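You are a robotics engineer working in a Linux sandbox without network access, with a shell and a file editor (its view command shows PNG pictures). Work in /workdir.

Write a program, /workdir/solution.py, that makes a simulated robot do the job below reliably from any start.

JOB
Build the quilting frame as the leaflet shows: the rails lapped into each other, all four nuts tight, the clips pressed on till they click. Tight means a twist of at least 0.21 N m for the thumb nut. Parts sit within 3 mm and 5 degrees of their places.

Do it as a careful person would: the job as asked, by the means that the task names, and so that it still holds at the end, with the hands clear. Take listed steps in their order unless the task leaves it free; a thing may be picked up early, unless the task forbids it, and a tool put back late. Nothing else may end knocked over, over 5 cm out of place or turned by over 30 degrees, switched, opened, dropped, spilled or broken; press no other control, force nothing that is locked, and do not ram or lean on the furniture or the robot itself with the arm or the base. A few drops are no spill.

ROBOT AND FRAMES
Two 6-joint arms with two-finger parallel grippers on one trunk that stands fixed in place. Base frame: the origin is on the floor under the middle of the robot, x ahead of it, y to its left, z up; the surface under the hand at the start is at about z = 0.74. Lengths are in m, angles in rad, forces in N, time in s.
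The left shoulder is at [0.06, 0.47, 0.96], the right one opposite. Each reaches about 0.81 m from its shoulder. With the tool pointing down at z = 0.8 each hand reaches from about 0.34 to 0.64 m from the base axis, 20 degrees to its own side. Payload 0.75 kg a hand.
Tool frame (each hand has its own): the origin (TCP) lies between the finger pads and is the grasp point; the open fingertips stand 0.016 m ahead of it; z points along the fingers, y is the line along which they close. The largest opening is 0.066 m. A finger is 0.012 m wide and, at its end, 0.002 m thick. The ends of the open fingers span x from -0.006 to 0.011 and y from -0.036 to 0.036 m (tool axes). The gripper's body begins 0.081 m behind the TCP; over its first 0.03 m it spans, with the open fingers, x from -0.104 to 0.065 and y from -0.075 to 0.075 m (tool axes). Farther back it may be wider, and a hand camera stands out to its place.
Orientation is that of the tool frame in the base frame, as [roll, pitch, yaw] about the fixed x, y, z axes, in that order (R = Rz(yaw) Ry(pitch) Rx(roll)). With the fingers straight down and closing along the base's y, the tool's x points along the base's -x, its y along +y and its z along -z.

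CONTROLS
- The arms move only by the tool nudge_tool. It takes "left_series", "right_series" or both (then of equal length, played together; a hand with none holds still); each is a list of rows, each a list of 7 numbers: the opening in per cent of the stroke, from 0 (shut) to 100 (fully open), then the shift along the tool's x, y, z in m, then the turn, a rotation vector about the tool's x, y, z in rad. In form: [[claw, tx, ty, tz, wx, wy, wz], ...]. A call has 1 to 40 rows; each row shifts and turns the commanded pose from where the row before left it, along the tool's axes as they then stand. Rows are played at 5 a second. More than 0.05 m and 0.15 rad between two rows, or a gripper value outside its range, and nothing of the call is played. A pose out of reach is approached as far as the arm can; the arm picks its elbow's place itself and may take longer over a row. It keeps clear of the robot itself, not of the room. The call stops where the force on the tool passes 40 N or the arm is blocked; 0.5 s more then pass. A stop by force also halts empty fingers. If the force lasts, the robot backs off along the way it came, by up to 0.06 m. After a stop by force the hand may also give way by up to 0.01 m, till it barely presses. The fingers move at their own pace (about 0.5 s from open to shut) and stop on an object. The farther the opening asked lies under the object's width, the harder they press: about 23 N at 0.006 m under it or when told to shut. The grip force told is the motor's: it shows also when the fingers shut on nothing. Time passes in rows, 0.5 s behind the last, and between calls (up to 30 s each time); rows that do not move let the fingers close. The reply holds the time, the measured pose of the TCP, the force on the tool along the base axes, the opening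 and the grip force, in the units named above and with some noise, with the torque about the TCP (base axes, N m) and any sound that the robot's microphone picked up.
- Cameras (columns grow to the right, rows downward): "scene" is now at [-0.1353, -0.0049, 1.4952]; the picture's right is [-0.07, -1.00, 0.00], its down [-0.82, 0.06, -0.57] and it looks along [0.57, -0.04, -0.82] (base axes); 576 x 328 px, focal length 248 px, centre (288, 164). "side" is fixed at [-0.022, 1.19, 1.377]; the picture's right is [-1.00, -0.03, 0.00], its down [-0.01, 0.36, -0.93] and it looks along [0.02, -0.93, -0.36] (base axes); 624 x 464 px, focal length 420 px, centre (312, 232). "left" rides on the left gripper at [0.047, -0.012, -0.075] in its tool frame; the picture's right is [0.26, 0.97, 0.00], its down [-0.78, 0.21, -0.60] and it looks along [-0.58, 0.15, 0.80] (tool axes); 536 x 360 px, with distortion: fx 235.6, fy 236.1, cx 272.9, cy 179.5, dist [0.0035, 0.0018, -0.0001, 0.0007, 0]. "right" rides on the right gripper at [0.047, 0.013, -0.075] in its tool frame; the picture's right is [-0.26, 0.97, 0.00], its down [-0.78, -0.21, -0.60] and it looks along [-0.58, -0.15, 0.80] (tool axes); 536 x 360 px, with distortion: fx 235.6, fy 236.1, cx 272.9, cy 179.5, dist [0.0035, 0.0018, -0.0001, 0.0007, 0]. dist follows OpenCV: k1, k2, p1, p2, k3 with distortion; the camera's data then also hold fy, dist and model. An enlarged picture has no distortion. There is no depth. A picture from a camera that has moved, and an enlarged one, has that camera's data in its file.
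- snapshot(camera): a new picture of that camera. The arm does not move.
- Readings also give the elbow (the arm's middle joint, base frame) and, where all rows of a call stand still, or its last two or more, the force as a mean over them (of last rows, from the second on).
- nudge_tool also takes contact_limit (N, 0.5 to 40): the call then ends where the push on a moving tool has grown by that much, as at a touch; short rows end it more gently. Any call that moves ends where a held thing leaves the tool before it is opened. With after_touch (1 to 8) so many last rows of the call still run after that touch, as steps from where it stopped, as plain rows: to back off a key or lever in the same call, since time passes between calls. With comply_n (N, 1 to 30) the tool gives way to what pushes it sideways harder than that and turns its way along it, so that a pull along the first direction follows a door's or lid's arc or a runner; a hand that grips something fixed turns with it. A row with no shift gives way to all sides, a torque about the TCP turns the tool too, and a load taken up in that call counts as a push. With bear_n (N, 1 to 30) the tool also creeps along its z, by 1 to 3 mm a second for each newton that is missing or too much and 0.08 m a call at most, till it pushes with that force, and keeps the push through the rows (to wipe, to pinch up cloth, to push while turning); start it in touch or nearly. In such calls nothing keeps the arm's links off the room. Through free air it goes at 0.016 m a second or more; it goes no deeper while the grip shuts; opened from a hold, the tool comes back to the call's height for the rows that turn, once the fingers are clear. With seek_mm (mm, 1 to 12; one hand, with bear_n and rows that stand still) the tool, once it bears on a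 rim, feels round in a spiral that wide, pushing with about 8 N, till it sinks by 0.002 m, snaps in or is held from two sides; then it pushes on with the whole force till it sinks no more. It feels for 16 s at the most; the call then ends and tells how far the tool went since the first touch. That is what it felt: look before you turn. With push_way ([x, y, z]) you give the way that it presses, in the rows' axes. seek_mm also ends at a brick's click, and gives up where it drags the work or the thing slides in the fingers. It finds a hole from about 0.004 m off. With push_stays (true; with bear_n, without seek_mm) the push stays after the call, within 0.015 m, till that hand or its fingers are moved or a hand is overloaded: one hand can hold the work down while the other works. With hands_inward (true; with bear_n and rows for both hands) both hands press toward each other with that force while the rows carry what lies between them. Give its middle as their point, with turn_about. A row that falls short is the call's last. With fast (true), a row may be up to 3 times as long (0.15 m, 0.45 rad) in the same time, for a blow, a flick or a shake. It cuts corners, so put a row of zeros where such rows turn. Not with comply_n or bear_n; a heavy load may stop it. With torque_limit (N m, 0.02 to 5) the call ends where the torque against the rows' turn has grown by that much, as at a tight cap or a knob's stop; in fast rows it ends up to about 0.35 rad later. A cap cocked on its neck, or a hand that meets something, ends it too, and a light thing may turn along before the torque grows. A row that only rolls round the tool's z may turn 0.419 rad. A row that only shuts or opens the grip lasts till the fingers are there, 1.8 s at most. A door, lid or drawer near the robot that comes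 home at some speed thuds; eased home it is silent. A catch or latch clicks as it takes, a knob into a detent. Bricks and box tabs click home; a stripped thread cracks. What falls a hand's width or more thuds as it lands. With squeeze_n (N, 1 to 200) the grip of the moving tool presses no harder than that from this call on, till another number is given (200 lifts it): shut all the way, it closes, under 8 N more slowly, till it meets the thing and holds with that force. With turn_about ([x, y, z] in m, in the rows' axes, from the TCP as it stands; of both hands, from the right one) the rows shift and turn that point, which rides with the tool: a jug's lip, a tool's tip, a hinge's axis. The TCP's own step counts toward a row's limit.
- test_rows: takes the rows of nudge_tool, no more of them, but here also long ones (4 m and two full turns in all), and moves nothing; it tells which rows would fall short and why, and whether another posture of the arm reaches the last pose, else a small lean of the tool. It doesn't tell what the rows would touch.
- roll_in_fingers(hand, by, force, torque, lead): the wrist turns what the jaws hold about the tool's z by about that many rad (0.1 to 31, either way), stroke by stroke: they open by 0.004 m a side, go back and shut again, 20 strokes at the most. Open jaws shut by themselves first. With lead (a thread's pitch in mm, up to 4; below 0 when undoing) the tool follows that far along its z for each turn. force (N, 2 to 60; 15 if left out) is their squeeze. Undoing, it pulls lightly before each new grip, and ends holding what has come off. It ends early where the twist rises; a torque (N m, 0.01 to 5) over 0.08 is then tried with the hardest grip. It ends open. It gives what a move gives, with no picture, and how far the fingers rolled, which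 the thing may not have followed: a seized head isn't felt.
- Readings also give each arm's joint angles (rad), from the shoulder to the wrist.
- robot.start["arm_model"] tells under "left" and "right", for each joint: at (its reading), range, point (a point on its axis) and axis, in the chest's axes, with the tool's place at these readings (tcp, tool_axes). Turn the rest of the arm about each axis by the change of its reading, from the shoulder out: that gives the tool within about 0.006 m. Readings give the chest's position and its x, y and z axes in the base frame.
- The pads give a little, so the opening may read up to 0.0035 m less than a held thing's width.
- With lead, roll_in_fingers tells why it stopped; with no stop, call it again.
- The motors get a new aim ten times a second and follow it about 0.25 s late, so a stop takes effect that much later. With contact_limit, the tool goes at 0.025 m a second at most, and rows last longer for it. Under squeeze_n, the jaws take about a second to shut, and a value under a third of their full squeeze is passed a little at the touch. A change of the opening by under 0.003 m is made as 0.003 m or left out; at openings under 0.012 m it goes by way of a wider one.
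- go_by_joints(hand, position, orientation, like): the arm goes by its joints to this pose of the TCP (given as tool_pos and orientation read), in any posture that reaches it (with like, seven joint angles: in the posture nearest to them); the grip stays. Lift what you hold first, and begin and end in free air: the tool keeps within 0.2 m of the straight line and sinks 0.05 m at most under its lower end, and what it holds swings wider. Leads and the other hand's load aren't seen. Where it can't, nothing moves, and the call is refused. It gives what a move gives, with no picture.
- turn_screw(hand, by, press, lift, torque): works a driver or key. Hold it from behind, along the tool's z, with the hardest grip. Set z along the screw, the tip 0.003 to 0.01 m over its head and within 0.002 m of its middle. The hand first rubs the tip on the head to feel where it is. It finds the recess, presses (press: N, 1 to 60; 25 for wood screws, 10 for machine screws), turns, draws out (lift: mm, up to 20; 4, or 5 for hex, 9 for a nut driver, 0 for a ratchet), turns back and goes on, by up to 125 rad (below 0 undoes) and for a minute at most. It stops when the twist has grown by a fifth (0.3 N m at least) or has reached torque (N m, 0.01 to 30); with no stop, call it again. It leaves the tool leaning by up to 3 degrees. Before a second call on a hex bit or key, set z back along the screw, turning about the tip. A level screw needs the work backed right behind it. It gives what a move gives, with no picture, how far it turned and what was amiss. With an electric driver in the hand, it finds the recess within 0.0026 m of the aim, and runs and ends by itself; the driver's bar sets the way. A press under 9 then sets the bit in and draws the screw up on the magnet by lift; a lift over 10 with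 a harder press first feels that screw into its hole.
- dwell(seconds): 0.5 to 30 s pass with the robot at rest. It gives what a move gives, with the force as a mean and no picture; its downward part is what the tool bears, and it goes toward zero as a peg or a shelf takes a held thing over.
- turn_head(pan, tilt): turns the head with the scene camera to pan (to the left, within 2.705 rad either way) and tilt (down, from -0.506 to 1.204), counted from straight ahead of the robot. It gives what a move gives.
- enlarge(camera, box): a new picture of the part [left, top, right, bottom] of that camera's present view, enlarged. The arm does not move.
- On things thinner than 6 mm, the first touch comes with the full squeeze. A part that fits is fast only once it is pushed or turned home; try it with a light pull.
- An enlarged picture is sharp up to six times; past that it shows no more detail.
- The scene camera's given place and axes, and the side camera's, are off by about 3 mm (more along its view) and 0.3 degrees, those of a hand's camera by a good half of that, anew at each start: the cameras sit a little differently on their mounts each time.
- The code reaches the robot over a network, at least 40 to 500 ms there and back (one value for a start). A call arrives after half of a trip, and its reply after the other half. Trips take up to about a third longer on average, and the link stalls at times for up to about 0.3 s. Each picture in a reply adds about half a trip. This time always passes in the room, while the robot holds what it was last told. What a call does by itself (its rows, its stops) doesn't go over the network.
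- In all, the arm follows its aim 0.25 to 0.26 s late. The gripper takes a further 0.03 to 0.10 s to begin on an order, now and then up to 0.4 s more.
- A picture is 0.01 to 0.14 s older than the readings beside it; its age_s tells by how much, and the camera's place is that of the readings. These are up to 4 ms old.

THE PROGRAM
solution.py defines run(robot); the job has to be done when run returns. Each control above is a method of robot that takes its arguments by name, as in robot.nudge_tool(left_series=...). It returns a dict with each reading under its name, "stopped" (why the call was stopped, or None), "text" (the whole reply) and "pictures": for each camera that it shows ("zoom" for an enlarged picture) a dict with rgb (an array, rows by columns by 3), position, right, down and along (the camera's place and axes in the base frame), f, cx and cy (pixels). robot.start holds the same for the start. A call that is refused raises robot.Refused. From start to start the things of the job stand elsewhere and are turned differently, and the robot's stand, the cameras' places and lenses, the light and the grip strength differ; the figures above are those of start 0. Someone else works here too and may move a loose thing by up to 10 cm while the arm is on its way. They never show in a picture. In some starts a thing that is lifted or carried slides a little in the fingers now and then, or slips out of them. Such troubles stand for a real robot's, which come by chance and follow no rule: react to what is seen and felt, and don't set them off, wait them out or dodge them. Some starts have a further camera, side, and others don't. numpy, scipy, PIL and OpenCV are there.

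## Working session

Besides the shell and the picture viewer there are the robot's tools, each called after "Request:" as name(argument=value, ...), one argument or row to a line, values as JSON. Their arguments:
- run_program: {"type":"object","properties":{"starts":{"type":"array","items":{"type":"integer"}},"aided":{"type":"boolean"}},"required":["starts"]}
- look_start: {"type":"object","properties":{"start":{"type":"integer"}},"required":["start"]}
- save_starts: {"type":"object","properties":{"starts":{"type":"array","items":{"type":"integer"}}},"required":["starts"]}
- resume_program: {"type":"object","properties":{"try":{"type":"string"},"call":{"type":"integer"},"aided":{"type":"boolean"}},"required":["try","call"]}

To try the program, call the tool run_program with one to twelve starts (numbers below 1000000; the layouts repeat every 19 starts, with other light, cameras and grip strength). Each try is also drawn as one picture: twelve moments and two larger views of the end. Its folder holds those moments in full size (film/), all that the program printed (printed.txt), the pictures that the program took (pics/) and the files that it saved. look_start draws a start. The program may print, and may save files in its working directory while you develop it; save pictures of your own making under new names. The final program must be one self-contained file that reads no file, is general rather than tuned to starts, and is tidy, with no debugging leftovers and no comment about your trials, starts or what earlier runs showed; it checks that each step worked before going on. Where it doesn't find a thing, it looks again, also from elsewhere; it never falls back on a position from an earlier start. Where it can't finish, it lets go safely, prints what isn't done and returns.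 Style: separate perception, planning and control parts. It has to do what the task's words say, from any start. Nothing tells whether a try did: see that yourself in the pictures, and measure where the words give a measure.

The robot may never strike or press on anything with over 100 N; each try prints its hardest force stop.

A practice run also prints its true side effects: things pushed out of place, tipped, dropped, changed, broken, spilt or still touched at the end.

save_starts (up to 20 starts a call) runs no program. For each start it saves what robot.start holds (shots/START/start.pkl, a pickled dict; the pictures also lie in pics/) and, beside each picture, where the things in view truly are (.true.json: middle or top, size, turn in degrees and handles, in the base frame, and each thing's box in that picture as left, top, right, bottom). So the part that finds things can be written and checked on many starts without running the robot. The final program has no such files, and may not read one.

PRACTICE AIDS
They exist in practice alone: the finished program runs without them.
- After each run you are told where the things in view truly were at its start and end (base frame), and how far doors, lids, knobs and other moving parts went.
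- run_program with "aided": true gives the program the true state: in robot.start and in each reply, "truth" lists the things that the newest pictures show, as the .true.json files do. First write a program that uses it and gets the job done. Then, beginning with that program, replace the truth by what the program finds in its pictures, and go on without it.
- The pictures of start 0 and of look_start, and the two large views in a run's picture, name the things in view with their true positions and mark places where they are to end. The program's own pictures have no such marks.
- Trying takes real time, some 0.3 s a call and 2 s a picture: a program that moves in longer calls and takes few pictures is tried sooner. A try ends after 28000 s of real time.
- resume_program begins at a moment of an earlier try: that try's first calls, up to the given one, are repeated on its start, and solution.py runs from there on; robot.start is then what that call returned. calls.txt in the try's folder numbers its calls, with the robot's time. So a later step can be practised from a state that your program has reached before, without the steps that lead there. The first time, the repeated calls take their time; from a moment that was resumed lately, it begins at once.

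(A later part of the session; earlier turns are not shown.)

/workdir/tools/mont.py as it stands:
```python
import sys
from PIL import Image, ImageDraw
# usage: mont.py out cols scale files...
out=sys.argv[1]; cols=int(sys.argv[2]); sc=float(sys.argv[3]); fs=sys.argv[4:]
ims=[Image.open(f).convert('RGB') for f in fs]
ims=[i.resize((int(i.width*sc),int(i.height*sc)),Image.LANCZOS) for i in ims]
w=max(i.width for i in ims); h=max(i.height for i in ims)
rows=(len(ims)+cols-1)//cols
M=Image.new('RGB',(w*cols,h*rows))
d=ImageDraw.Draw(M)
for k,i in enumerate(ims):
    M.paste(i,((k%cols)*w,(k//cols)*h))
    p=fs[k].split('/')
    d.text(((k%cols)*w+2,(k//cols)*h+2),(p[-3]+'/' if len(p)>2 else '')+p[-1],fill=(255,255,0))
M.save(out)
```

```bash
cd /workdir; head -42 runs/003_start0/printed.txt | cut -c1-200; ls runs/003_start0/pics; python3 tools/mont.py tmp/a.png 2 1.5 runs/003_start0/pics/00[1-9]*.png
```

```text
/workdir/runs/003_start0 2 3.13.15 (main, Aug  5 2026, 12:25:43) [GCC 15.3.0]
left t=3.6 real 1.56 [0.3  0.55 1.  ] err [-5.1 -1.4 -5.6] [-1.41 -0.    0.09] [-0.9, 0.1, -1.2] [-0.34, -0.335, 0.0, 2.138, 0.023, 1.349, -0.344] None []
time_s: 3.6
left_tool_pos: [0.2949, 0.5486, 0.9944]
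left_orientation: [-3.117, 0.0, -3.14]
left_force: [-0.9, 0.1, -1.2]
left_torque: [0.07, -0.08, -0.02]
left_grip_width: 0.0659
left_gripper_force: 0.1
left_joint angles: [-0.34, -0.335, 0.0, 2.138, 0.023, 1.349, -0.344]
left_elbow: [0.0201, 0.456, 1.2631]
right_tool_pos: [0.3217, -0.4425, 1.0571]
right_orientation: [-3.14, -0.012, -3.142]
right_force: [0.8, -0.1, 1.7]
right_torque: [0.04, 0.06, 0.01]
right_grip_width: 0.0659
right_gripper_force: 0.1
right_joint angles: [0.105, -0.309, 0.0, 1.902, -0.002, 1.56, 0.105]
right_elbow: [0.026, -0.4739, 1.2642]
left joints allow a turn about the tool's z of: [2.618, -3.316]
chest position: [-0.0001, -0.0001, 0.9599]
chest axes: [[1.0, 0.0, 0.0], [0.0, 1.0, 0.0], [0.0, 0.0, 1.0]]
head pan, tilt: [-0.07, 0.965]
[]
right t=6.5 real 0.79 [ 0.45 -0.3   0.92] err [-2.4 -2.5  0. ] [-0.49  0.57  0.21] [-2.6, -1.2, 0.2] [0.408, 0.3, 0.0, 1.644, -0.003, 1.213, 0.405] None []
0.6347970962524414
0.9344570636749268
right t=7.6 real 0.37 [ 0.452 -0.3    0.92 ] err [-1.8 -1.1  0.4] [-0.32  0.23  0.21] [-3.0, -1.3, 0.1] [0.408, 0.304, 0.0, 1.637, -0.003, 1.206, 0.407] None []
right t=8.4 real 0.34 [ 0.454 -0.3    0.92 ] err [-1.5 -0.5  0.4] [-0.21 -0.    0.09] [-3.2, -1.5, 0.2] [0.408, 0.309, 0.0, 1.628, -0.003, 1.206, 0.407] None []
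right t=9.2 real 0.35 [ 0.456 -0.3    0.92 ] err [-1.8 -1.2 -0.4] [-0.21  0.   -0.03] [-3.1, -0.9, -0.7] [0.407, 0.314, 0.0, 1.623, -0.002, 1.206, 0.405] None []
right t=9.9 real 0.36 [ 0.458 -0.3    0.92 ] err [-1.4 -0.1 -0.4] [-0.21 -0.    0.09] [-1.8, -2.0, -0.7] [0.405, 0.321, 0.0, 1.613, -0.002, 1.208, 0.403] None []
right t=10.7 real 0.36 [ 0.46 -0.3   0.92] err [-1.  -0.8  0. ] [-0.09 -0.    0.09] [-3.3, -1.4, -0.1] [0.403, 0.326, 0.0, 1.602, -0.002, 1.213, 0.401] None []
right t=11.5 real 0.36 [ 0.462 -0.3    0.92 ] err [-1.   0.1 -0.1] [-0.09 -0.11  0.09] [-3.3, -0.6, -1.5] [0.401, 0.333, 0.0, 1.593, -0.002, 1.216, 0.4] None []
right t=12.3 real 0.36 [ 0.46 -0.3   0.92] err [ 1.2 -0.2 -0.1] [-0.09 -0.11  0.09] [-0.6, 0.2, 0.0] [0.401, 0.333, 0.0, 1.592, -0.002, 1.216, 0.4] None []
right t=13.1 real 0.48 [ 0.458 -0.3    0.92 ] err [ 2.3 -0.7 -1.1] [-0.21  0.11  0.09] [3.0, 1.2, -0.3] [0.401, 0.333, 0.0, 1.595, -0.002, 1.216, 0.4] None []
right t=13.9 real 0.34 [ 0.456 -0.3    0.92 ] err [ 2.  -1.7 -3.2] [-0.38  0.52  0.09] [3.3, 1.3, 0.0] [0.401, 0.333, 0.0, 1.606, -0.002, 1.215, 0.4] None []
right t=14.7 real 0.35 [ 0.454 -0.3    0.92 ] err [ 2.4 -2.5 -5.5] [-0.49  0.69 -0.02] [2.6, 0.7, -0.1] [0.401, 0.333, 0.0, 1.613, -0.002, 1.211, 0.401] None []
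right t=15.5 real 0.37 [ 0.452 -0.3    0.92 ] err [ 1.9 -1.9 -7.6] [-0.61  1.03  0.04] [3.9, 1.4, -0.8] [0.405, 0.332, 0.0, 1.623, -0.002, 1.208, 0.405] None []
right t=16.3 real 0.34 [ 0.45 -0.3   0.92] err [ 2.4 -2.4 -7.6] [-0.61  1.03  0.04] [4.0, 1.8, -0.8] [0.405, 0.326, 0.0, 1.63, -0.002, 1.204, 0.405] None []
right t=17.1 real 0.33 [ 0.448 -0.3    0.92 ] err [ 1.6 -1.9 -7.9] [-0.61  1.03  0.04] [4.2, 1.6, -0.5] [0.408, 0.321, 0.0, 1.641, -0.002, 1.201, 0.408] None []
right t=17.9 real 0.34 [ 0.446 -0.3    0.92 ] err [ 2.  -2.6 -7.1] [-0.61  1.03  0.04] [5.0, 1.1, 0.0] [0.408, 0.312, 0.0, 1.649, -0.002, 1.201, 0.41] None []
right t=18.6 real 0.45 [ 0.446 -0.298  0.92 ] err [ 1.3 -3.  -6.9] [-0.61  0.92  0.04] [2.7, 0.9, -0.9] [0.412, 0.312, 0.0, 1.649, -0.002, 1.199, 0.414] None []
000_left.json
000_left.png
000_right.json
000_right.png
000_scene.json
000_scene.png
000_side.json
000_side.png
005_right.json
005_right.png
006_zoom.json
006_zoom.png
```

View /workdir/tmp/a.png

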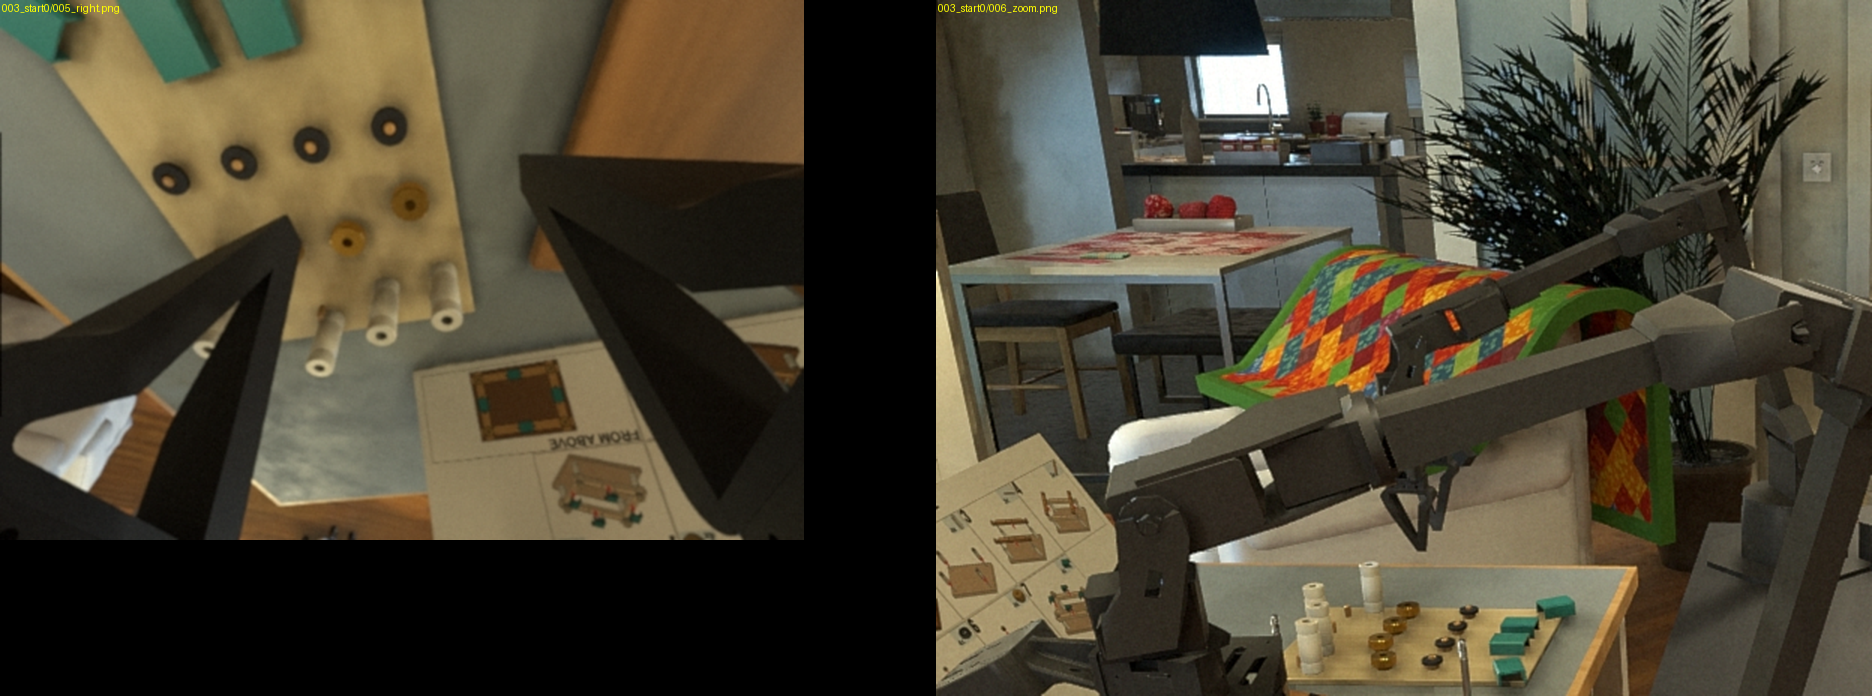

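```bash
cd /workdir; mkdir -p dev; cat > dev/base0.py <<'EOF'
import numpy as np, pickle, time
from scipy.spatial.transform import Rotation as Rot
np.set_printoptions(precision=4,suppress=True,linewidth=200)
J6=[0,1,3,4,5,6]
def rv2m(v): return Rot.from_rotvec(v).as_matrix()
def m2rv(R): return Rot.from_matrix(R).as_rotvec()
def Rz(a): return rv2m([0,0,a])
def Ry(a): return rv2m([0,a,0])
def Rx(a): return rv2m([a,0,0])
D=np.diag([-1.,1,-1])
def ori(az,tilt,roll=0):
    "fingers lean by tilt toward azimuth az (deg); roll 0: camera under/behind"
    return Rz(np.radians(az))@Ry(-np.radians(tilt))@D@Rz(np.radians(roll))
class Kin:
    def __init__(s,start,h):
        m=start['arm_model'][h]; c=np.array([0,0,.96])
        s.at=np.array(m['at'])[J6]; s.rng=np.array(m['range'])[J6]
        s.pt=np.array(m['point'])[J6]+c; a=np.array(m['axis'])[J6]; s.ax=a/np.linalg.norm(a,axis=1)[:,None]
        s.p=np.array(m['tcp'])+c; s.R=Rot.from_matrix(np.array(m['tool_axes']).T).as_matrix()
    def fk(s,q,jac=False):
        R=np.eye(3);t=np.zeros(3);A=[];P=[]
        for i in range(6):
            A.append(R@s.ax[i]);P.append(R@s.pt[i]+t)
            r=rv2m(s.ax[i]*(q[i]-s.at[i])); t=t+R@(s.pt[i]-r@s.pt[i]); R=R@r
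        p=R@s.p+t
        if jac:
            A=np.array(A);P=np.array(P)
            return p,R@s.R,np.vstack([np.cross(A,p-P).T,A.T])
        return p,R@s.R
    def ik(s,p,R,q):
        q=np.array(q,float)
        for _ in range(50):
            p1,R1,J=s.fk(q,True); e=np.r_[p-p1,m2rv(R@R1.T)]
            if np.abs(e).max()<1e-6: break
            dq=np.linalg.solve(J.T@J+1e-6*np.eye(6),J.T@e); q+=dq*min(1,.3/np.abs(dq).max())
        return q
class Bot:
    def __init__(s,robot,cmd=None):
        s.r=robot; s.last=robot.start; st=robot.start
        s.cmd=cmd or {h:s.pose(h) for h in('left','right')}
        if 'arm_model' not in st: st=pickle.load(open('/workdir/shots/0/start.pkl','rb'))
        s.kin={h:Kin(st,h) for h in s.cmd}; s.claw={h:100 for h in s.cmd}; s.log=[]; s.verbose=True
    def pose(s,h): return np.array(s.last[h+'_tool_pos']),Rot.from_euler('xyz',s.last[h+'_orientation']).as_matrix()
    def q(s,h): return np.array(s.last[h+'_joint angles'])[J6]
    def path(s,h,poses,claw=None,hold=0,**kw):
        if claw is not None: s.claw[h]=claw
        p0,R0=s.cmd[h]; rows=[]
        for p,R in poses:
            rows.append([s.claw[h],*(R0.T@(p-p0)),*m2rv(R0.T@R)]);p0,R0=p,R
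        rows+=[[s.claw[h],0,0,0,0,0,0]]*hold
        for k in range(0,len(rows),40):
            r=s.r.nudge_tool(**{h+'_series':[[float(x) for x in row] for row in rows[k:k+40]]},**kw)
            if r['stopped']: break
        s.last=r; s.cmd[h]=(p0,R0)
        s.report(h)
        if r['stopped']: s.cmd[h]=s.pose(h)
        return r
    def report(s,h):
        r=s.last; p,R=s.pose(h); p0,R0=s.cmd[h]
        s.log.append(dict(h=h,cmd=s.cmd[h],**{k:v for k,v in r.items() if k!='pictures'}))
        extra=[l for l in r['text'].split('\n') if not l.startswith(('time_s','left_','right_','chest','head pan','left joints','right joints'))]
        if s.verbose: print(h[0],'t=%.1f'%r['time_s'],p,'err',np.round((p-p0)*1000,1),np.round(np.degrees(m2rv(R@R0.T)),1),'F',r[h+'_force'],r[h+'_torque'],'w',r[h+'_grip_width'],r[h+'_gripper_force'],r['stopped'] or '',extra or '')
    def go(s,h,p,R=None,step=.04,**kw):
        p0,R0=s.cmd[h]; p=np.array(p,float); R=R0 if R is None else R
        rv=m2rv(R0.T@R)
        n=int(max(1,np.ceil(np.linalg.norm(p-p0)/step),np.ceil(np.linalg.norm(rv)/.14)))
        return s.path(h,[(p0+(p-p0)*k/n,R0@rv2m(rv*k/n)) for k in range(1,n+1)],**kw)
    def rel(s,h,d,**kw): return s.go(h,s.cmd[h][0]+np.array(d),**kw)
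    def snap(s,cam):
        r=s.r.snapshot(camera=cam); pic=r['pictures'][cam]; s.log.append(dict(pic=pic,cam=cam,truth=r.get('truth'))); s.truth=r.get('truth'); return pic
    def zoom(s,cam,box):
        r=s.r.enlarge(camera=cam,box=[float(x) for x in box]); pic=r['pictures']['zoom']; s.log.append(dict(pic=pic,cam=cam,zoom=box,truth=r.get('truth'))); s.truth=r.get('truth'); return pic
    def zoomat(s,cam,pic,P,z=6):
        u,v=proj(pic,P); h,w=pic['rgb'].shape[:2]
        return s.zoom(cam,[u-w/2/z,v-h/2/z,u+w/2/z,v+h/2/z])
    def save(s): pickle.dump(dict(log=s.log,cmd=s.cmd,start={k:v for k,v in s.r.start.items() if k!='pictures'}),open('log.pkl','wb'))
def proj(pic,P):
    d=np.array(P)-pic['position']; z=d@pic['along']
    return np.array([pic['cx']+pic['f']*(d@pic['right'])/z,pic['cy']+pic.get('fy',pic['f'])*(d@pic['down'])/z]).T
EOF
cat > solution.py <<'EOF'
import sys; sys.path.insert(0,'/workdir/dev')
from base0 import *
def run(robot):
    b=Bot(robot)
    b.go('left',[.22,.62,1.05],ori(40,0))
    b.go('right',[.22,-.62,1.05],ori(-40,0))
    robot.turn_head(pan=-0.1,tilt=0.85)
    pic=b.snap('scene')
    b.zoomat('scene',pic,[.5,-.1,.8],3)
    side=b.snap('side')
    b.zoomat('side',side,[.417,.005,.83],8)
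    b.zoomat('side',side,[.49,-.37,.76],8)
    b.zoomat('scene',pic,[.38,-.37,.76],8)
    b.zoomat('scene',pic,[.417,.005,.83],8)
    b.go('right',[.40,-.1,1.0],ori(0,0))
    b.zoomat('side',side,[.40,-.1,1.1],3.5)
    b.zoomat('scene',pic,[.40,-.1,1.1],2.5)
    b.go('right',[.40,-.1,1.0],ori(90,0))
    b.zoomat('side',side,[.40,-.1,1.1],3.5)
    b.zoomat('scene',pic,[.40,-.1,1.1],2.5)
    b.go('right',[.40,-.1,1.1],ori(90,80,0),claw=0)
    b.zoomat('scene',pic,[.40,-.17,1.1],3)
    b.snap('right')
    b.go('right',[.40,-.1,1.0],ori(45,0))
    b.snap('right')
    # push on the base's near right stud gently
    b.go('right',[.373,-.139,.90],ori(45,0),claw=100)
    b.snap('right')
    b.save()
EOF
```

```text
(no output)
```

Request:
run_program(
  starts=[0],
  aided=true,
)

```text
start 0: the program ran to its end; ended at 22 s after 23 calls; force stops 0; side effects: none; picture: runs/004_start0/film.png
truly, at the start (base frame, m): frame base middle [0.5, -0.099, 0.797], turned -17.0 degrees; long rail middle [0.536, 0.098, 0.757], turned 4.0 degrees; short rail middle [0.528, 0.206, 0.757], turned 4.0 degrees; long rail middle [0.532, 0.152, 0.757], turned 4.0 degrees; short rail middle [0.524, 0.26, 0.757], turned 4.0 degrees; turned leg middle [0.594, -0.307, 0.778], turned 92.0 degrees; turned leg middle [0.6, -0.36, 0.778], turned 92.0 degrees; washer middle [0.462, -0.373, 0.757], turned -90.0 degrees; turned leg middle [0.628, -0.423, 0.778], turned 119.0 degrees; washer middle [0.462, -0.427, 0.757], turned -90.0 degrees; turned leg middle [0.587, -0.504, 0.778], turned 117.0 degrees; washer middle [0.462, -0.481, 0.757], turned -90.0 degrees; thumb nut middle [0.517, -0.318, 0.756], turned -76.0 degrees; quilt clip middle [0.369, -0.292, 0.756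], turned 112.0 degrees; thumb nut middle [0.537, -0.373, 0.756], turned -90.0 degrees; quilt clip middle [0.387, -0.373, 0.756], turned 0.0 degrees
truly, at the end (base frame, m): frame base middle [0.5, -0.099, 0.797], turned -17.0 degrees; long rail middle [0.536, 0.098, 0.757], turned 4.0 degrees; short rail middle [0.528, 0.206, 0.757], turned 4.0 degrees; long rail middle [0.532, 0.152, 0.757], turned 4.0 degrees; short rail middle [0.524, 0.26, 0.757], turned 4.0 degrees; turned leg middle [0.594, -0.307, 0.778], turned 92.0 degrees; washer middle [0.462, -0.319, 0.757], turned -90.0 degrees; turned leg middle [0.6, -0.36, 0.778], turned 92.0 degrees; turned leg middle [0.628, -0.423, 0.778], turned 119.0 degrees; turned leg middle [0.587, -0.504, 0.778], turned 117.0 degrees; thumb nut middle [0.517, -0.318, 0.756], turned -76.0 degrees; quilt clip middle [0.369, -0.292, 0.756], turned 112.0 degrees; thumb nut middle [0.537, -0.373, 0.756], turned -90.0 degrees; quilt clip middle [0.387, -0.373, 0.756], turned 0.0 degrees; thumb nut middle [0.537, -0.427, 0.756], turned -90.0 degrees; quilt clip middle [0.387, -0.427, 0.756], turned 0.0 degrees
l t=4.0 [0.2159 0.6176 1.0404] err [-4.1 -2.4 -9.6] [-2.1  0.3  0.3] F [-0.3, -0.5, -0.9] [-0.06, 0.07, -0.01] w 0.0659 0.1  
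r t=5.8 [ 0.2206 -0.6167  1.0501] err [0.6 3.3 0.1] [ 0.4 -0.3  0.1] F [-0.4, 0.6, 0.4] [0.08, 0.04, 0.0] w 0.0659 0.1  
r t=11.2 [ 0.4004 -0.1041  0.9968] err [ 0.4 -4.1 -3.2] [-0.6  0.  -0. ] F [-2.9, -3.7, -2.2] [0.02, -0.09, 0.05] w 0.0659 0.1  
r t=14.7 [ 0.4015 -0.1015  0.9967] err [ 1.5 -1.5 -3.3] [-0.7  0.  -0.3] F [0.4, 1.3, 0.5] [-0.08, 0.08, -0.03] w 0.0659 0.1  
r t=17.5 [ 0.4024 -0.0991  1.0936] err [ 2.4  0.9 -6.4] [-1.5 -0.1  0.2] F [2.1, 1.2, 0.2] [-0.05, -0.03, -0.06] w 0.0 17.0  
r t=20.7 [ 0.3999 -0.1019  0.9977] err [-0.1 -1.9 -2.3] [-0.5 -0.1  0. ] F [-3.2, -3.1, -0.8] [0.07, 0.03, 0.03] w 0.0 16.6  
r t=22.0 [ 0.3727 -0.1401  0.8897] err [ -0.3  -1.1 -10.3] [-1.5  0.8 -0.1] F [2.8, 4.5, -0.3] [-0.06, 0.03, 0.0] w 0.0659 0.0
```

```bash
cd /workdir; ls runs/004_start0/pics/*.png | xargs -n1 basename | tr '\n' ' '; python3 tools/mont.py tmp/a.png 3 1 $(ls runs/004_start0/pics/*.png | grep -v 000_)
```

```text
000_left.png 000_right.png 000_scene.png 000_side.png 005_scene.png 006_zoom.png 007_side.png 008_zoom.png 009_zoom.png 010_zoom.png 011_zoom.png 013_zoom.png 014_zoom.png 017_zoom.png 018_zoom.png 020_zoom.png 021_right.png 024_right.png 026_right.png 
```

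View /workdir/tmp/a.png

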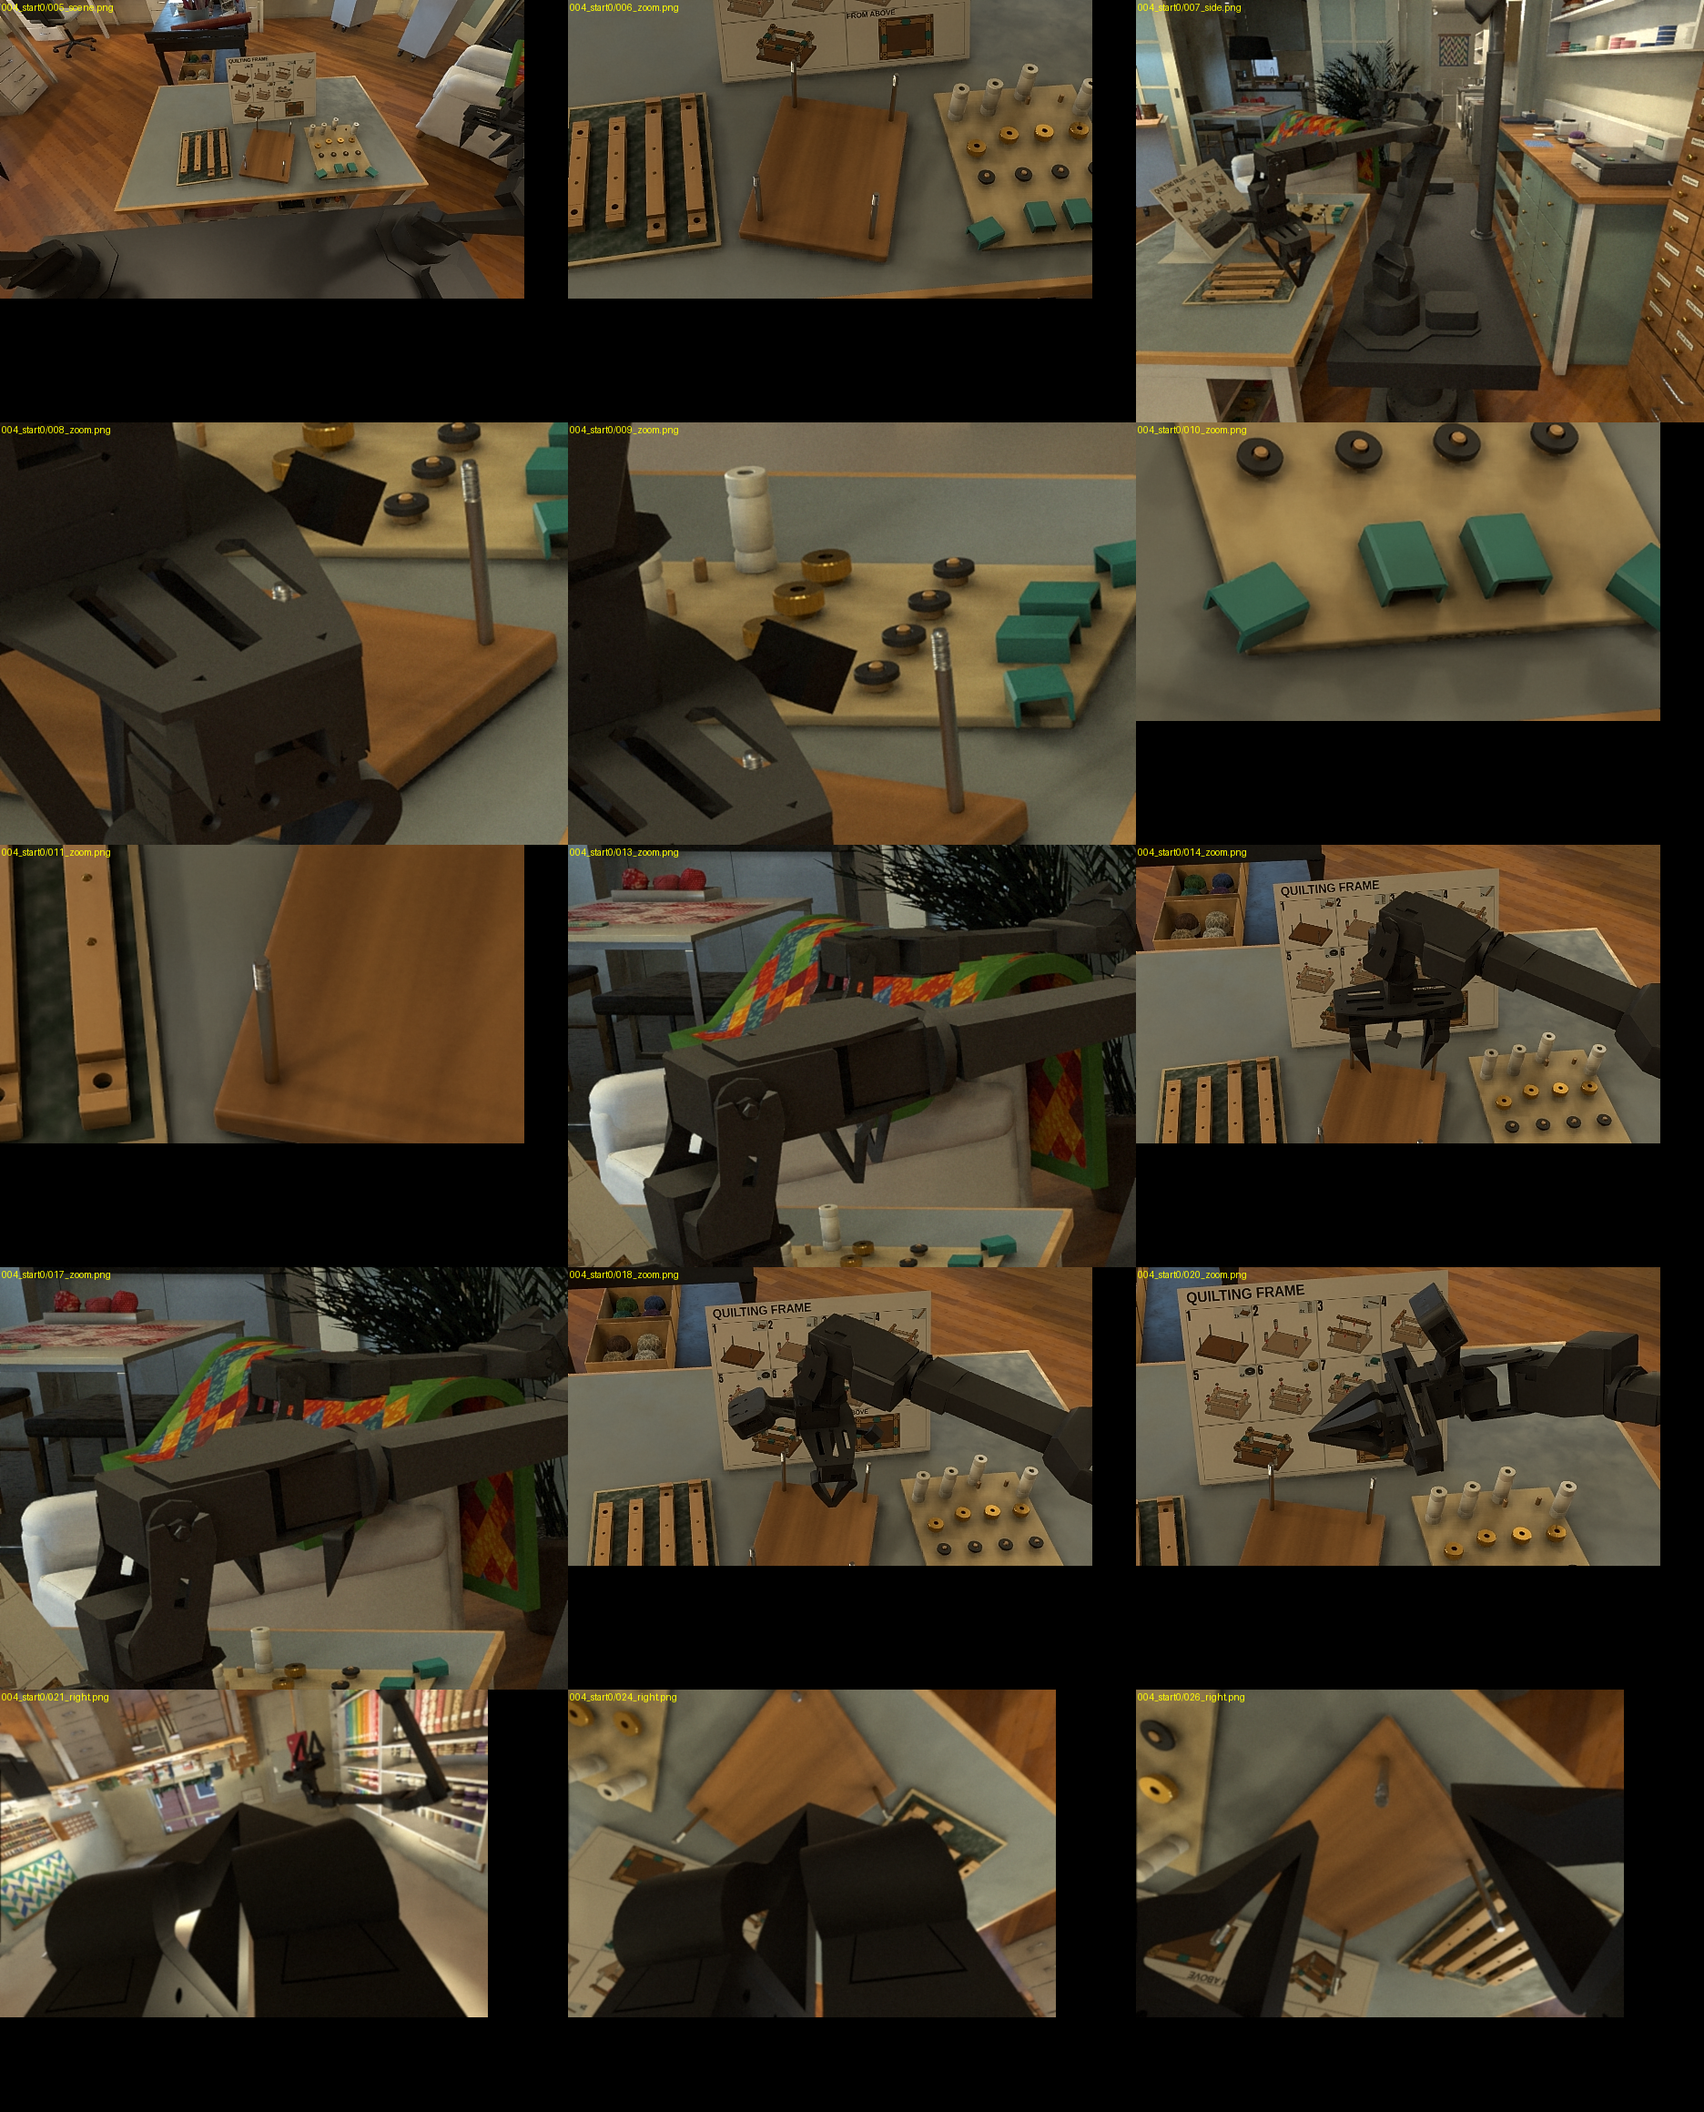

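```bash
cd /workdir; cat > solution.py <<'EOF'
import sys; sys.path.insert(0,'/workdir/dev')
from base0 import *
def run(robot):
    b=Bot(robot,pickle.load(open('/workdir/runs/004_start0/log.pkl','rb'))['cmd'])
    b.go('left',[.0,.72,1.2],ori(100,0))
    side=b.snap('side')
    pic=b.snap('right')
    b.zoom('right',[270-45,90-30,270+45,90+30])
    b.go('right',[.373,-.139,.81],step=.02)
    b.snap('right')
    b.zoomat('side',side,[.373,-.139,.83],6)
    b.rel('right',[0,0,0],claw=0,hold=3)
    b.snap('right')
    for k in range(5):
        b.rel('right',[-.008,0,0],hold=2)
        b.zoomat('side',side,[.373,-.139,.83],6)
        print([t for t in b.truth if t['name']=='frame base'])
    b.rel('right',[0,0,0],claw=60,hold=3)
    b.rel('right',[0,0,.15])
    b.save()
EOF
```

```text
(no output)
```

Request:
resume_program(
  try="004_start0",
  call=23,
  aided=true,
)

```text
start 0: the program ran to its end; ended at 39 s after 21 calls; force stops 0; side effects: none; picture: runs/005_start0/film.png
truly, at the start (base frame, m): frame base middle [0.5, -0.099, 0.797], turned -17.0 degrees; long rail middle [0.536, 0.098, 0.757], turned 4.0 degrees; short rail middle [0.528, 0.206, 0.757], turned 4.0 degrees; long rail middle [0.532, 0.152, 0.757], turned 4.0 degrees; short rail middle [0.524, 0.26, 0.757], turned 4.0 degrees; turned leg middle [0.594, -0.307, 0.778], turned 92.0 degrees; turned leg middle [0.6, -0.36, 0.778], turned 92.0 degrees; washer middle [0.462, -0.373, 0.757], turned -90.0 degrees; turned leg middle [0.628, -0.423, 0.778], turned 119.0 degrees; washer middle [0.462, -0.427, 0.757], turned -90.0 degrees; turned leg middle [0.587, -0.504, 0.778], turned 117.0 degrees; washer middle [0.462, -0.481, 0.757], turned -90.0 degrees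; thumb nut middle [0.517, -0.318, 0.756], turned -76.0 degrees; quilt clip middle [0.369, -0.292, 0.756], turned 112.0 degrees; thumb nut middle [0.537, -0.373, 0.756], turned -90.0 degrees; quilt clip middle [0.387, -0.373, 0.756], turned 0.0 degrees
truly, at the end (base frame, m): frame base middle [0.477, -0.109, 0.797], turned -19.0 degrees; long rail middle [0.536, 0.098, 0.757], turned 4.0 degrees; short rail middle [0.528, 0.206, 0.757], turned 4.0 degrees; long rail middle [0.532, 0.152, 0.757], turned 4.0 degrees; short rail middle [0.524, 0.26, 0.757], turned 4.0 degrees; turned leg middle [0.594, -0.307, 0.778], turned 92.0 degrees; washer middle [0.462, -0.319, 0.757], turned -90.0 degrees; turned leg middle [0.6, -0.36, 0.778], turned 92.0 degrees; washer middle [0.462, -0.373, 0.757], turned -90.0 degrees; turned leg middle [0.628, -0.423, 0.778], turned 119.0 degrees; washer middle [0.462, -0.427, 0.757], turned -90.0 degrees; turned leg middle [0.587, -0.504, 0.778], turned 117.0 degrees; thumb nut middle [0.517, -0.318, 0.756], turned -76.0 degrees; quilt clip middle [0.369, -0.292, 0.756], turned 112.0 degrees; thumb nut middle [0.537, -0.373, 0.756], turned -90.0 degrees; quilt clip middle [0.387, -0.373, 0.756], turned 0.0 degrees
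l t=24.4 [-0.0018  0.7249  1.1872] err [ -1.8   4.9 -12.8] [-2.1 -0.6 -0.3] F [0.1, -1.9, -2.4] [0.1, 0.03, -0.02] w 0.0659 0.0  
r t=26.4 [ 0.3755 -0.1393  0.813 ] err [ 2.5 -0.3  3. ] [-0.2 -0.3  0. ] F [1.2, 1.3, 1.0] [-0.03, 0.08, -0.02] w 0.0659 0.0  
r t=28.4 [ 0.3756 -0.1392  0.8121] err [ 2.6 -0.2  2.1] [-0.1 -0.4  0.1] F [0.1, 0.3, 6.2] [0.02, 0.24, 0.04] w 0.0077 23.1  
r t=29.8 [ 0.3754 -0.1396  0.8121] err [10.4 -0.6  2.1] [ 0.4 -0.9 -0.3] F [7.5, 7.1, 1.8] [0.17, 0.19, 0.05] w 0.0077 23.3  
[{'name': 'frame base', 'centre': [0.5, -0.099, 0.797], 'size': [0.27, 0.2, 0.114], 'yaw': -17.0, 'tilt': 0, 'foot_top_z': [0.74, 0.854]}]
r t=31.1 [ 0.3716 -0.1427  0.8109] err [14.6 -3.7  0.9] [ 0.3 -1.  -0.8] F [9.9, 6.1, 2.9] [0.07, 0.17, -0.02] w 0.0077 22.9  
[{'name': 'frame base', 'centre': [0.497, -0.101, 0.797], 'size': [0.27, 0.2, 0.114], 'yaw': -17.0, 'tilt': 0, 'foot_top_z': [0.74, 0.854]}]
r t=32.4 [ 0.3653 -0.1462  0.809 ] err [16.3 -7.2 -1. ] [-0.2 -0.9 -1.2] F [10.1, 3.5, 1.5] [0.08, 0.15, 0.02] w 0.0077 23.2  
[{'name': 'frame base', 'centre': [0.492, -0.103, 0.797], 'size': [0.27, 0.2, 0.114], 'yaw': -17.0, 'tilt': 0, 'foot_top_z': [0.74, 0.854]}]
r t=33.7 [ 0.3564 -0.1487  0.8069] err [15.4 -9.7 -3.1] [-0.5 -0.6 -1.4] F [9.3, 2.6, 0.1] [0.11, 0.14, -0.02] w 0.0077 22.8  
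[{'name': 'frame base', 'centre': [0.485, -0.106, 0.797], 'size': [0.27, 0.2, 0.114], 'yaw': -18.0, 'tilt': 0, 'foot_top_z': [0.74, 0.854]}]
r t=35.0 [ 0.3477 -0.1489  0.8058] err [14.7 -9.9 -4.2] [-0.7 -0.4 -1.5] F [7.8, 2.9, -0.9] [0.09, 0.12, -0.03] w 0.0077 22.9  
[{'name': 'frame base', 'centre': [0.478, -0.109, 0.797], 'size': [0.27, 0.2, 0.114], 'yaw': -19.0, 'tilt': 0, 'foot_top_z': [0.74, 0.854]}]
r t=37.2 [ 0.3482 -0.1486  0.8057] err [15.2 -9.6 -4.3] [-0.6 -0.5 -1.5] F [0.7, 0.8, -0.5] [-0.08, 0.1, -0.03] w 0.0397 0.1  
r t=38.6 [ 0.3333 -0.143   0.9471] err [  0.3  -4.  -12.9] [-1.8  0.7 -0.1] F [1.1, 0.5, -1.1] [0.0, -0.07, 0.03] w 0.0397 0.1
```

```bash
cd /workdir
cat > solution.py <<'EOF'
import sys; sys.path.insert(0,'/workdir/dev')
from base0 import *
def run(robot):
    b=Bot(robot); b.verbose=False
    b.go('left',[.22,.62,1.05],ori(40,0))
    b.go('left',[.0,.72,1.2],ori(100,0))
    rng=np.random.default_rng(0)
    c=np.array([.51,-.39,.76])
    for k in range(40):
        az=rng.uniform(-40,60); tilt=rng.uniform(0,45); roll=rng.uniform(-100,100)
        R=ori(az,tilt,roll)
        p=c+np.r_[rng.uniform(-.03,.03,2),0]-R[:,2]*rng.uniform(.12,.2)-R[:,0]*.01
        p[2]=max(p[2],.90)
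        b.go('right',p,R,hold=1)
        b.snap('right')
    # repeatability
    R=ori(35,20); p=np.array([.5,-.15,.93]); b.go('right',p+[0,0,.05],R)
    K=b.kin['right']; q=K.ik(p,R,b.q('right'))
    for amp,n in((.03,1),(.03,3),(.02,2),(.03,8)):
        for k in range(6):
            qt=q+rng.uniform(-.004,.004,6); sg=np.array([1,1,1,1,1,1.])
            b.path('right',[K.fk(qt-sg*amp)]*2+[K.fk(qt-sg*amp*(1-(i+1)/n)) for i in range(n)]) if k else b.go('right',*K.fk(qt))
            qm=K.ik(*b.pose('right'),qt)
            if k: print(amp,n,np.round((qm-qt)*1000,1),np.round((b.pose('right')[0]-b.cmd['right'][0])*1000,1))
    b.save()
EOF
```

```text
(no output)
```

Request:
run_program(
  starts=[0,19],
  aided=true,
)

```text
start 0: the program ran to its end; ended at 160 s after 107 calls; force stops 1, the hardest at 49 N; side effects: none; picture: runs/006_start0/film.png
truly, at the start (base frame, m): frame base middle [0.5, -0.099, 0.797], turned -17.0 degrees; long rail middle [0.536, 0.098, 0.757], turned 4.0 degrees; short rail middle [0.528, 0.206, 0.757], turned 4.0 degrees; long rail middle [0.532, 0.152, 0.757], turned 4.0 degrees; short rail middle [0.524, 0.26, 0.757], turned 4.0 degrees; turned leg middle [0.594, -0.307, 0.778], turned 92.0 degrees; turned leg middle [0.6, -0.36, 0.778], turned 92.0 degrees; washer middle [0.462, -0.373, 0.757], turned -90.0 degrees; turned leg middle [0.628, -0.423, 0.778], turned 119.0 degrees; washer middle [0.462, -0.427, 0.757], turned -90.0 degrees; turned leg middle [0.587, -0.504, 0.778], turned 117.0 degrees; washer middle [0.462, -0.481, 0.757], turned -90.0 degrees; thumb nut middle [0.517, -0.318, 0.756], turned -76.0 degrees; quilt clip middle [0.369, -0.292, 0.756], turned 112.0 degrees; thumb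 nut middle [0.537, -0.373, 0.756], turned -90.0 degrees; quilt clip middle [0.387, -0.373, 0.756], turned 0.0 degrees
truly, at the end (base frame, m): frame base middle [0.5, -0.099, 0.797], turned -17.0 degrees; long rail middle [0.536, 0.098, 0.757], turned 4.0 degrees; short rail middle [0.528, 0.206, 0.757], turned 4.0 degrees; long rail middle [0.532, 0.152, 0.757], turned 4.0 degrees; short rail middle [0.524, 0.26, 0.757], turned 4.0 degrees; turned leg middle [0.594, -0.307, 0.778], turned 92.0 degrees; turned leg middle [0.6, -0.36, 0.778], turned 92.0 degrees; turned leg middle [0.628, -0.423, 0.778], turned 119.0 degrees; turned leg middle [0.587, -0.504, 0.778], turned 117.0 degrees; thumb nut middle [0.517, -0.318, 0.756], turned -76.0 degrees; quilt clip middle [0.369, -0.292, 0.756], turned 112.0 degrees; thumb nut middle [0.537, -0.373, 0.756], turned -90.0 degrees; quilt clip middle [0.387, -0.373, 0.756], turned 0.0 degrees; thumb nut middle [0.537, -0.427, 0.756], turned -90.0 degrees; quilt clip middle [0.387, -0.427, 0.756], turned 0.0 degrees; thumb nut middle [0.537, -0.481, 0.756], turned -90.0 degrees
0.03 1 [ 12.   12.6   4.2 -29.5 -12.9  20. ] [-0.4  2.  -7.4]
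0.03 1 [ 13.8  12.1  -0.6 -31.8  -7.   13.3] [-0.5  2.6 -5.8]
0.03 1 [ 12.9  12.7   8.7 -31.8  -4.5  21. ] [-2.7  0.3 -9.5]
0.03 1 [  8.2   8.5  11.6 -24.1 -16.6   4. ] [-0.6  0.3 -7.5]
0.03 1 [  9.9  12.5   9.5 -26.6  -9.8  10.4] [-1.6  0.2 -9.4]
0.03 3 [  8.4  13.4   2.6 -27.7  -9.3  14.6] [ 0.4  0.5 -7.5]
0.03 3 [ 10.2  14.1  -1.3 -29.1  -2.5  19. ] [-0.1  1.  -6.9]
0.03 3 [ 11.6  14.8   2.5 -33.8  -3.4  21.3] [-0.9  0.4 -8.6]
0.03 3 [ 10.   14.2  -5.6 -27.8  -2.5   8.6] [ 0.7  1.8 -5.5]
0.03 3 [ 10.5  13.8  -4.4 -32.4  -0.5  14.4] [ 0.4  0.9 -5.8]
0.02 2 [ 10.3  13.7  -0.1 -30.2  -5.4  15.8] [ 0.1  1.  -6.9]
0.02 2 [ 13.1  17.5   0.7 -29.6  -9.2  24. ] [-0.6  2.6 -9. ]
0.02 2 [ 12.1  18.8  -0.7 -33.3  -5.   14.5] [-0.3  1.4 -9.5]
0.02 2 [ 10.3  16.1  -0.  -29.8  -6.6  13. ] [ 0.1  1.1 -8.2]
0.02 2 [  9.8  15.    1.5 -31.1  -5.7  15.3] [-0.1  0.4 -8.2]
0.03 8 [ 10.6  12.1  -3.7 -29.9  -1.7  15.1] [ 0.2  1.4 -5.1]
0.03 8 [ 12.3  13.   -0.6 -33.5  -1.5  22.4] [-0.7  1.1 -6.6]
0.03 8 [  8.8  12.    1.7 -33.5  -6.7  16.9] [ 0.7 -0.2 -6.5]
0.03 8 [  8.5  13.5  -4.6 -28.9  -3.9  15.2] [ 1.3  1.  -5.3]
0.03 8 [  8.1  11.6  -2.1 -30.1  -1.1  13. ] [ 0.6 -0.1 -5.4]

start 19: the program ran to its end; ended at 194 s after 107 calls; force stops 1, the hardest at 58 N; side effects: none; picture: runs/006_start19/film.png
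truly, at the start (base frame, m): frame base middle [0.5, -0.099, 0.797], turned -17.0 degrees; long rail middle [0.536, 0.098, 0.757], turned 4.0 degrees; short rail middle [0.528, 0.206, 0.757], turned 4.0 degrees; long rail middle [0.532, 0.152, 0.757], turned 4.0 degrees; short rail middle [0.524, 0.26, 0.757], turned 4.0 degrees; turned leg middle [0.594, -0.307, 0.778], turned 92.0 degrees; washer middle [0.462, -0.319, 0.757], turned -90.0 degrees; turned leg middle [0.6, -0.36, 0.778], turned 92.0 degrees; washer middle [0.462, -0.373, 0.757], turned -90.0 degrees; turned leg middle [0.628, -0.423, 0.778], turned 119.0 degrees; washer middle [0.462, -0.427, 0.757], turned -90.0 degrees; turned leg middle [0.587, -0.504, 0.778], turned 117.0 degrees; washer middle [0.462, -0.481, 0.757], turned -90.0 degrees; thumb nut middle [0.517, -0.318, 0.756], turned -76.0 degrees; quilt clip middle [0.369, -0.292, 0.756], turned 112.0 degrees; thumb nut middle [0.537, -0.373, 0.756], turned -90.0 degrees
truly, at the end (base frame, m): frame base middle [0.5, -0.099, 0.797], turned -17.0 degrees; long rail middle [0.536, 0.098, 0.757], turned 4.0 degrees; short rail middle [0.528, 0.206, 0.757], turned 4.0 degrees; long rail middle [0.532, 0.152, 0.757], turned 4.0 degrees; short rail middle [0.524, 0.26, 0.757], turned 4.0 degrees; turned leg middle [0.594, -0.307, 0.778], turned 92.0 degrees; turned leg middle [0.6, -0.36, 0.778], turned 92.0 degrees; turned leg middle [0.628, -0.423, 0.778], turned 119.0 degrees; turned leg middle [0.587, -0.504, 0.778], turned 117.0 degrees; thumb nut middle [0.517, -0.318, 0.756], turned -76.0 degrees; quilt clip middle [0.369, -0.292, 0.756], turned 112.0 degrees; thumb nut middle [0.537, -0.373, 0.756], turned -90.0 degrees; quilt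 clip middle [0.387, -0.373, 0.756], turned 0.0 degrees; thumb nut middle [0.537, -0.427, 0.756], turned -90.0 degrees; quilt clip middle [0.387, -0.427, 0.756], turned 0.0 degrees; thumb nut middle [0.537, -0.481, 0.756], turned -90.0 degrees
0.03 1 [ 20.2   5.1  10.4 -37.3  -8.3  25.7] [-4.1  3.2 -5.8]
0.03 1 [ 19.4   3.1  17.1 -37.4 -17.3  23.2] [-3.9  2.8 -6.4]
0.03 1 [ 19.   14.1   3.3 -42.2  -9.3  24.6] [-1.8  3.1 -8. ]
0.03 1 [ 20.5  14.4   3.9 -43.1 -15.9  27.1] [-1.3  4.4 -7.9]
0.03 1 [ 21.2  13.6   3.5 -42.3 -11.3  23.8] [-2.2  4.3 -7.7]
0.03 3 [ 16.1  10.6   4.9 -33.  -10.5  24.1] [-1.8  3.  -6.7]
0.03 3 [ 17.3  12.1   9.6 -39.7 -16.   25.9] [-1.7  2.6 -8.7]
0.03 3 [ 17.4  13.2  -2.1 -36.1  -6.1  21.7] [-1.1  3.8 -5.9]
0.03 3 [ 17.2  14.2   0.8 -39.  -11.4  20.4] [-0.6  3.5 -7.1]
0.03 3 [ 13.3  11.2   5.3 -35.6 -10.2  23. ] [-0.8  1.3 -7.1]
0.02 2 [ 15.3  11.5  10.5 -39.2 -15.5  21.5] [-1.4  1.5 -8.7]
0.02 2 [ 18.3  16.1  12.3 -39.7 -15.3  22. ] [ -2.9   2.4 -11.9]
0.02 2 [ 18.1  15.6  12.9 -37.7 -13.2  21.2] [ -3.5   2.2 -12. ]
0.02 2 [ 15.9  14.3   6.7 -37.3 -10.2  20.2] [-1.9  2.  -9.3]
0.02 2 [ 15.9  13.2   3.5 -38.4  -8.6  21.7] [-1.3  2.2 -7.7]
0.03 8 [ 17.2  13.9   3.7 -41.   -6.5  21.6] [-1.8  2.2 -8.3]
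0.03 8 [ 17.5  14.    0.1 -37.7  -8.   25.2] [-1.2  3.5 -6.9]
0.03 8 [ 14.5  10.9   0.6 -32.   -4.5  18.4] [-1.3  2.5 -5.7]
0.03 8 [ 15.3   6.8  10.1 -35.2 -10.8  19. ] [-2.3  1.7 -6.4]
0.03 8 [ 15.2   9.7   1.9 -35.2  -5.1  16.2] [-1.4  2.2 -5.5]
```

```bash
cd /workdir; ls -l --time-style=full-iso runs/00[67]*/{solution.py,log.pkl}
```

```text
-rw-r--r-- 1 agent agent 23570306 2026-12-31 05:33:22.890238149 +0000 runs/006_start0/log.pkl
-rw-r--r-- 1 agent agent     1151 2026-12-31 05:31:51.815065224 +0000 runs/006_start0/solution.py
-rw-r--r-- 1 agent agent 23569828 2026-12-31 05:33:36.382238642 +0000 runs/006_start19/log.pkl
-rw-r--r-- 1 agent agent     1151 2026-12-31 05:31:53.045256711 +0000 runs/006_start19/solution.py
```

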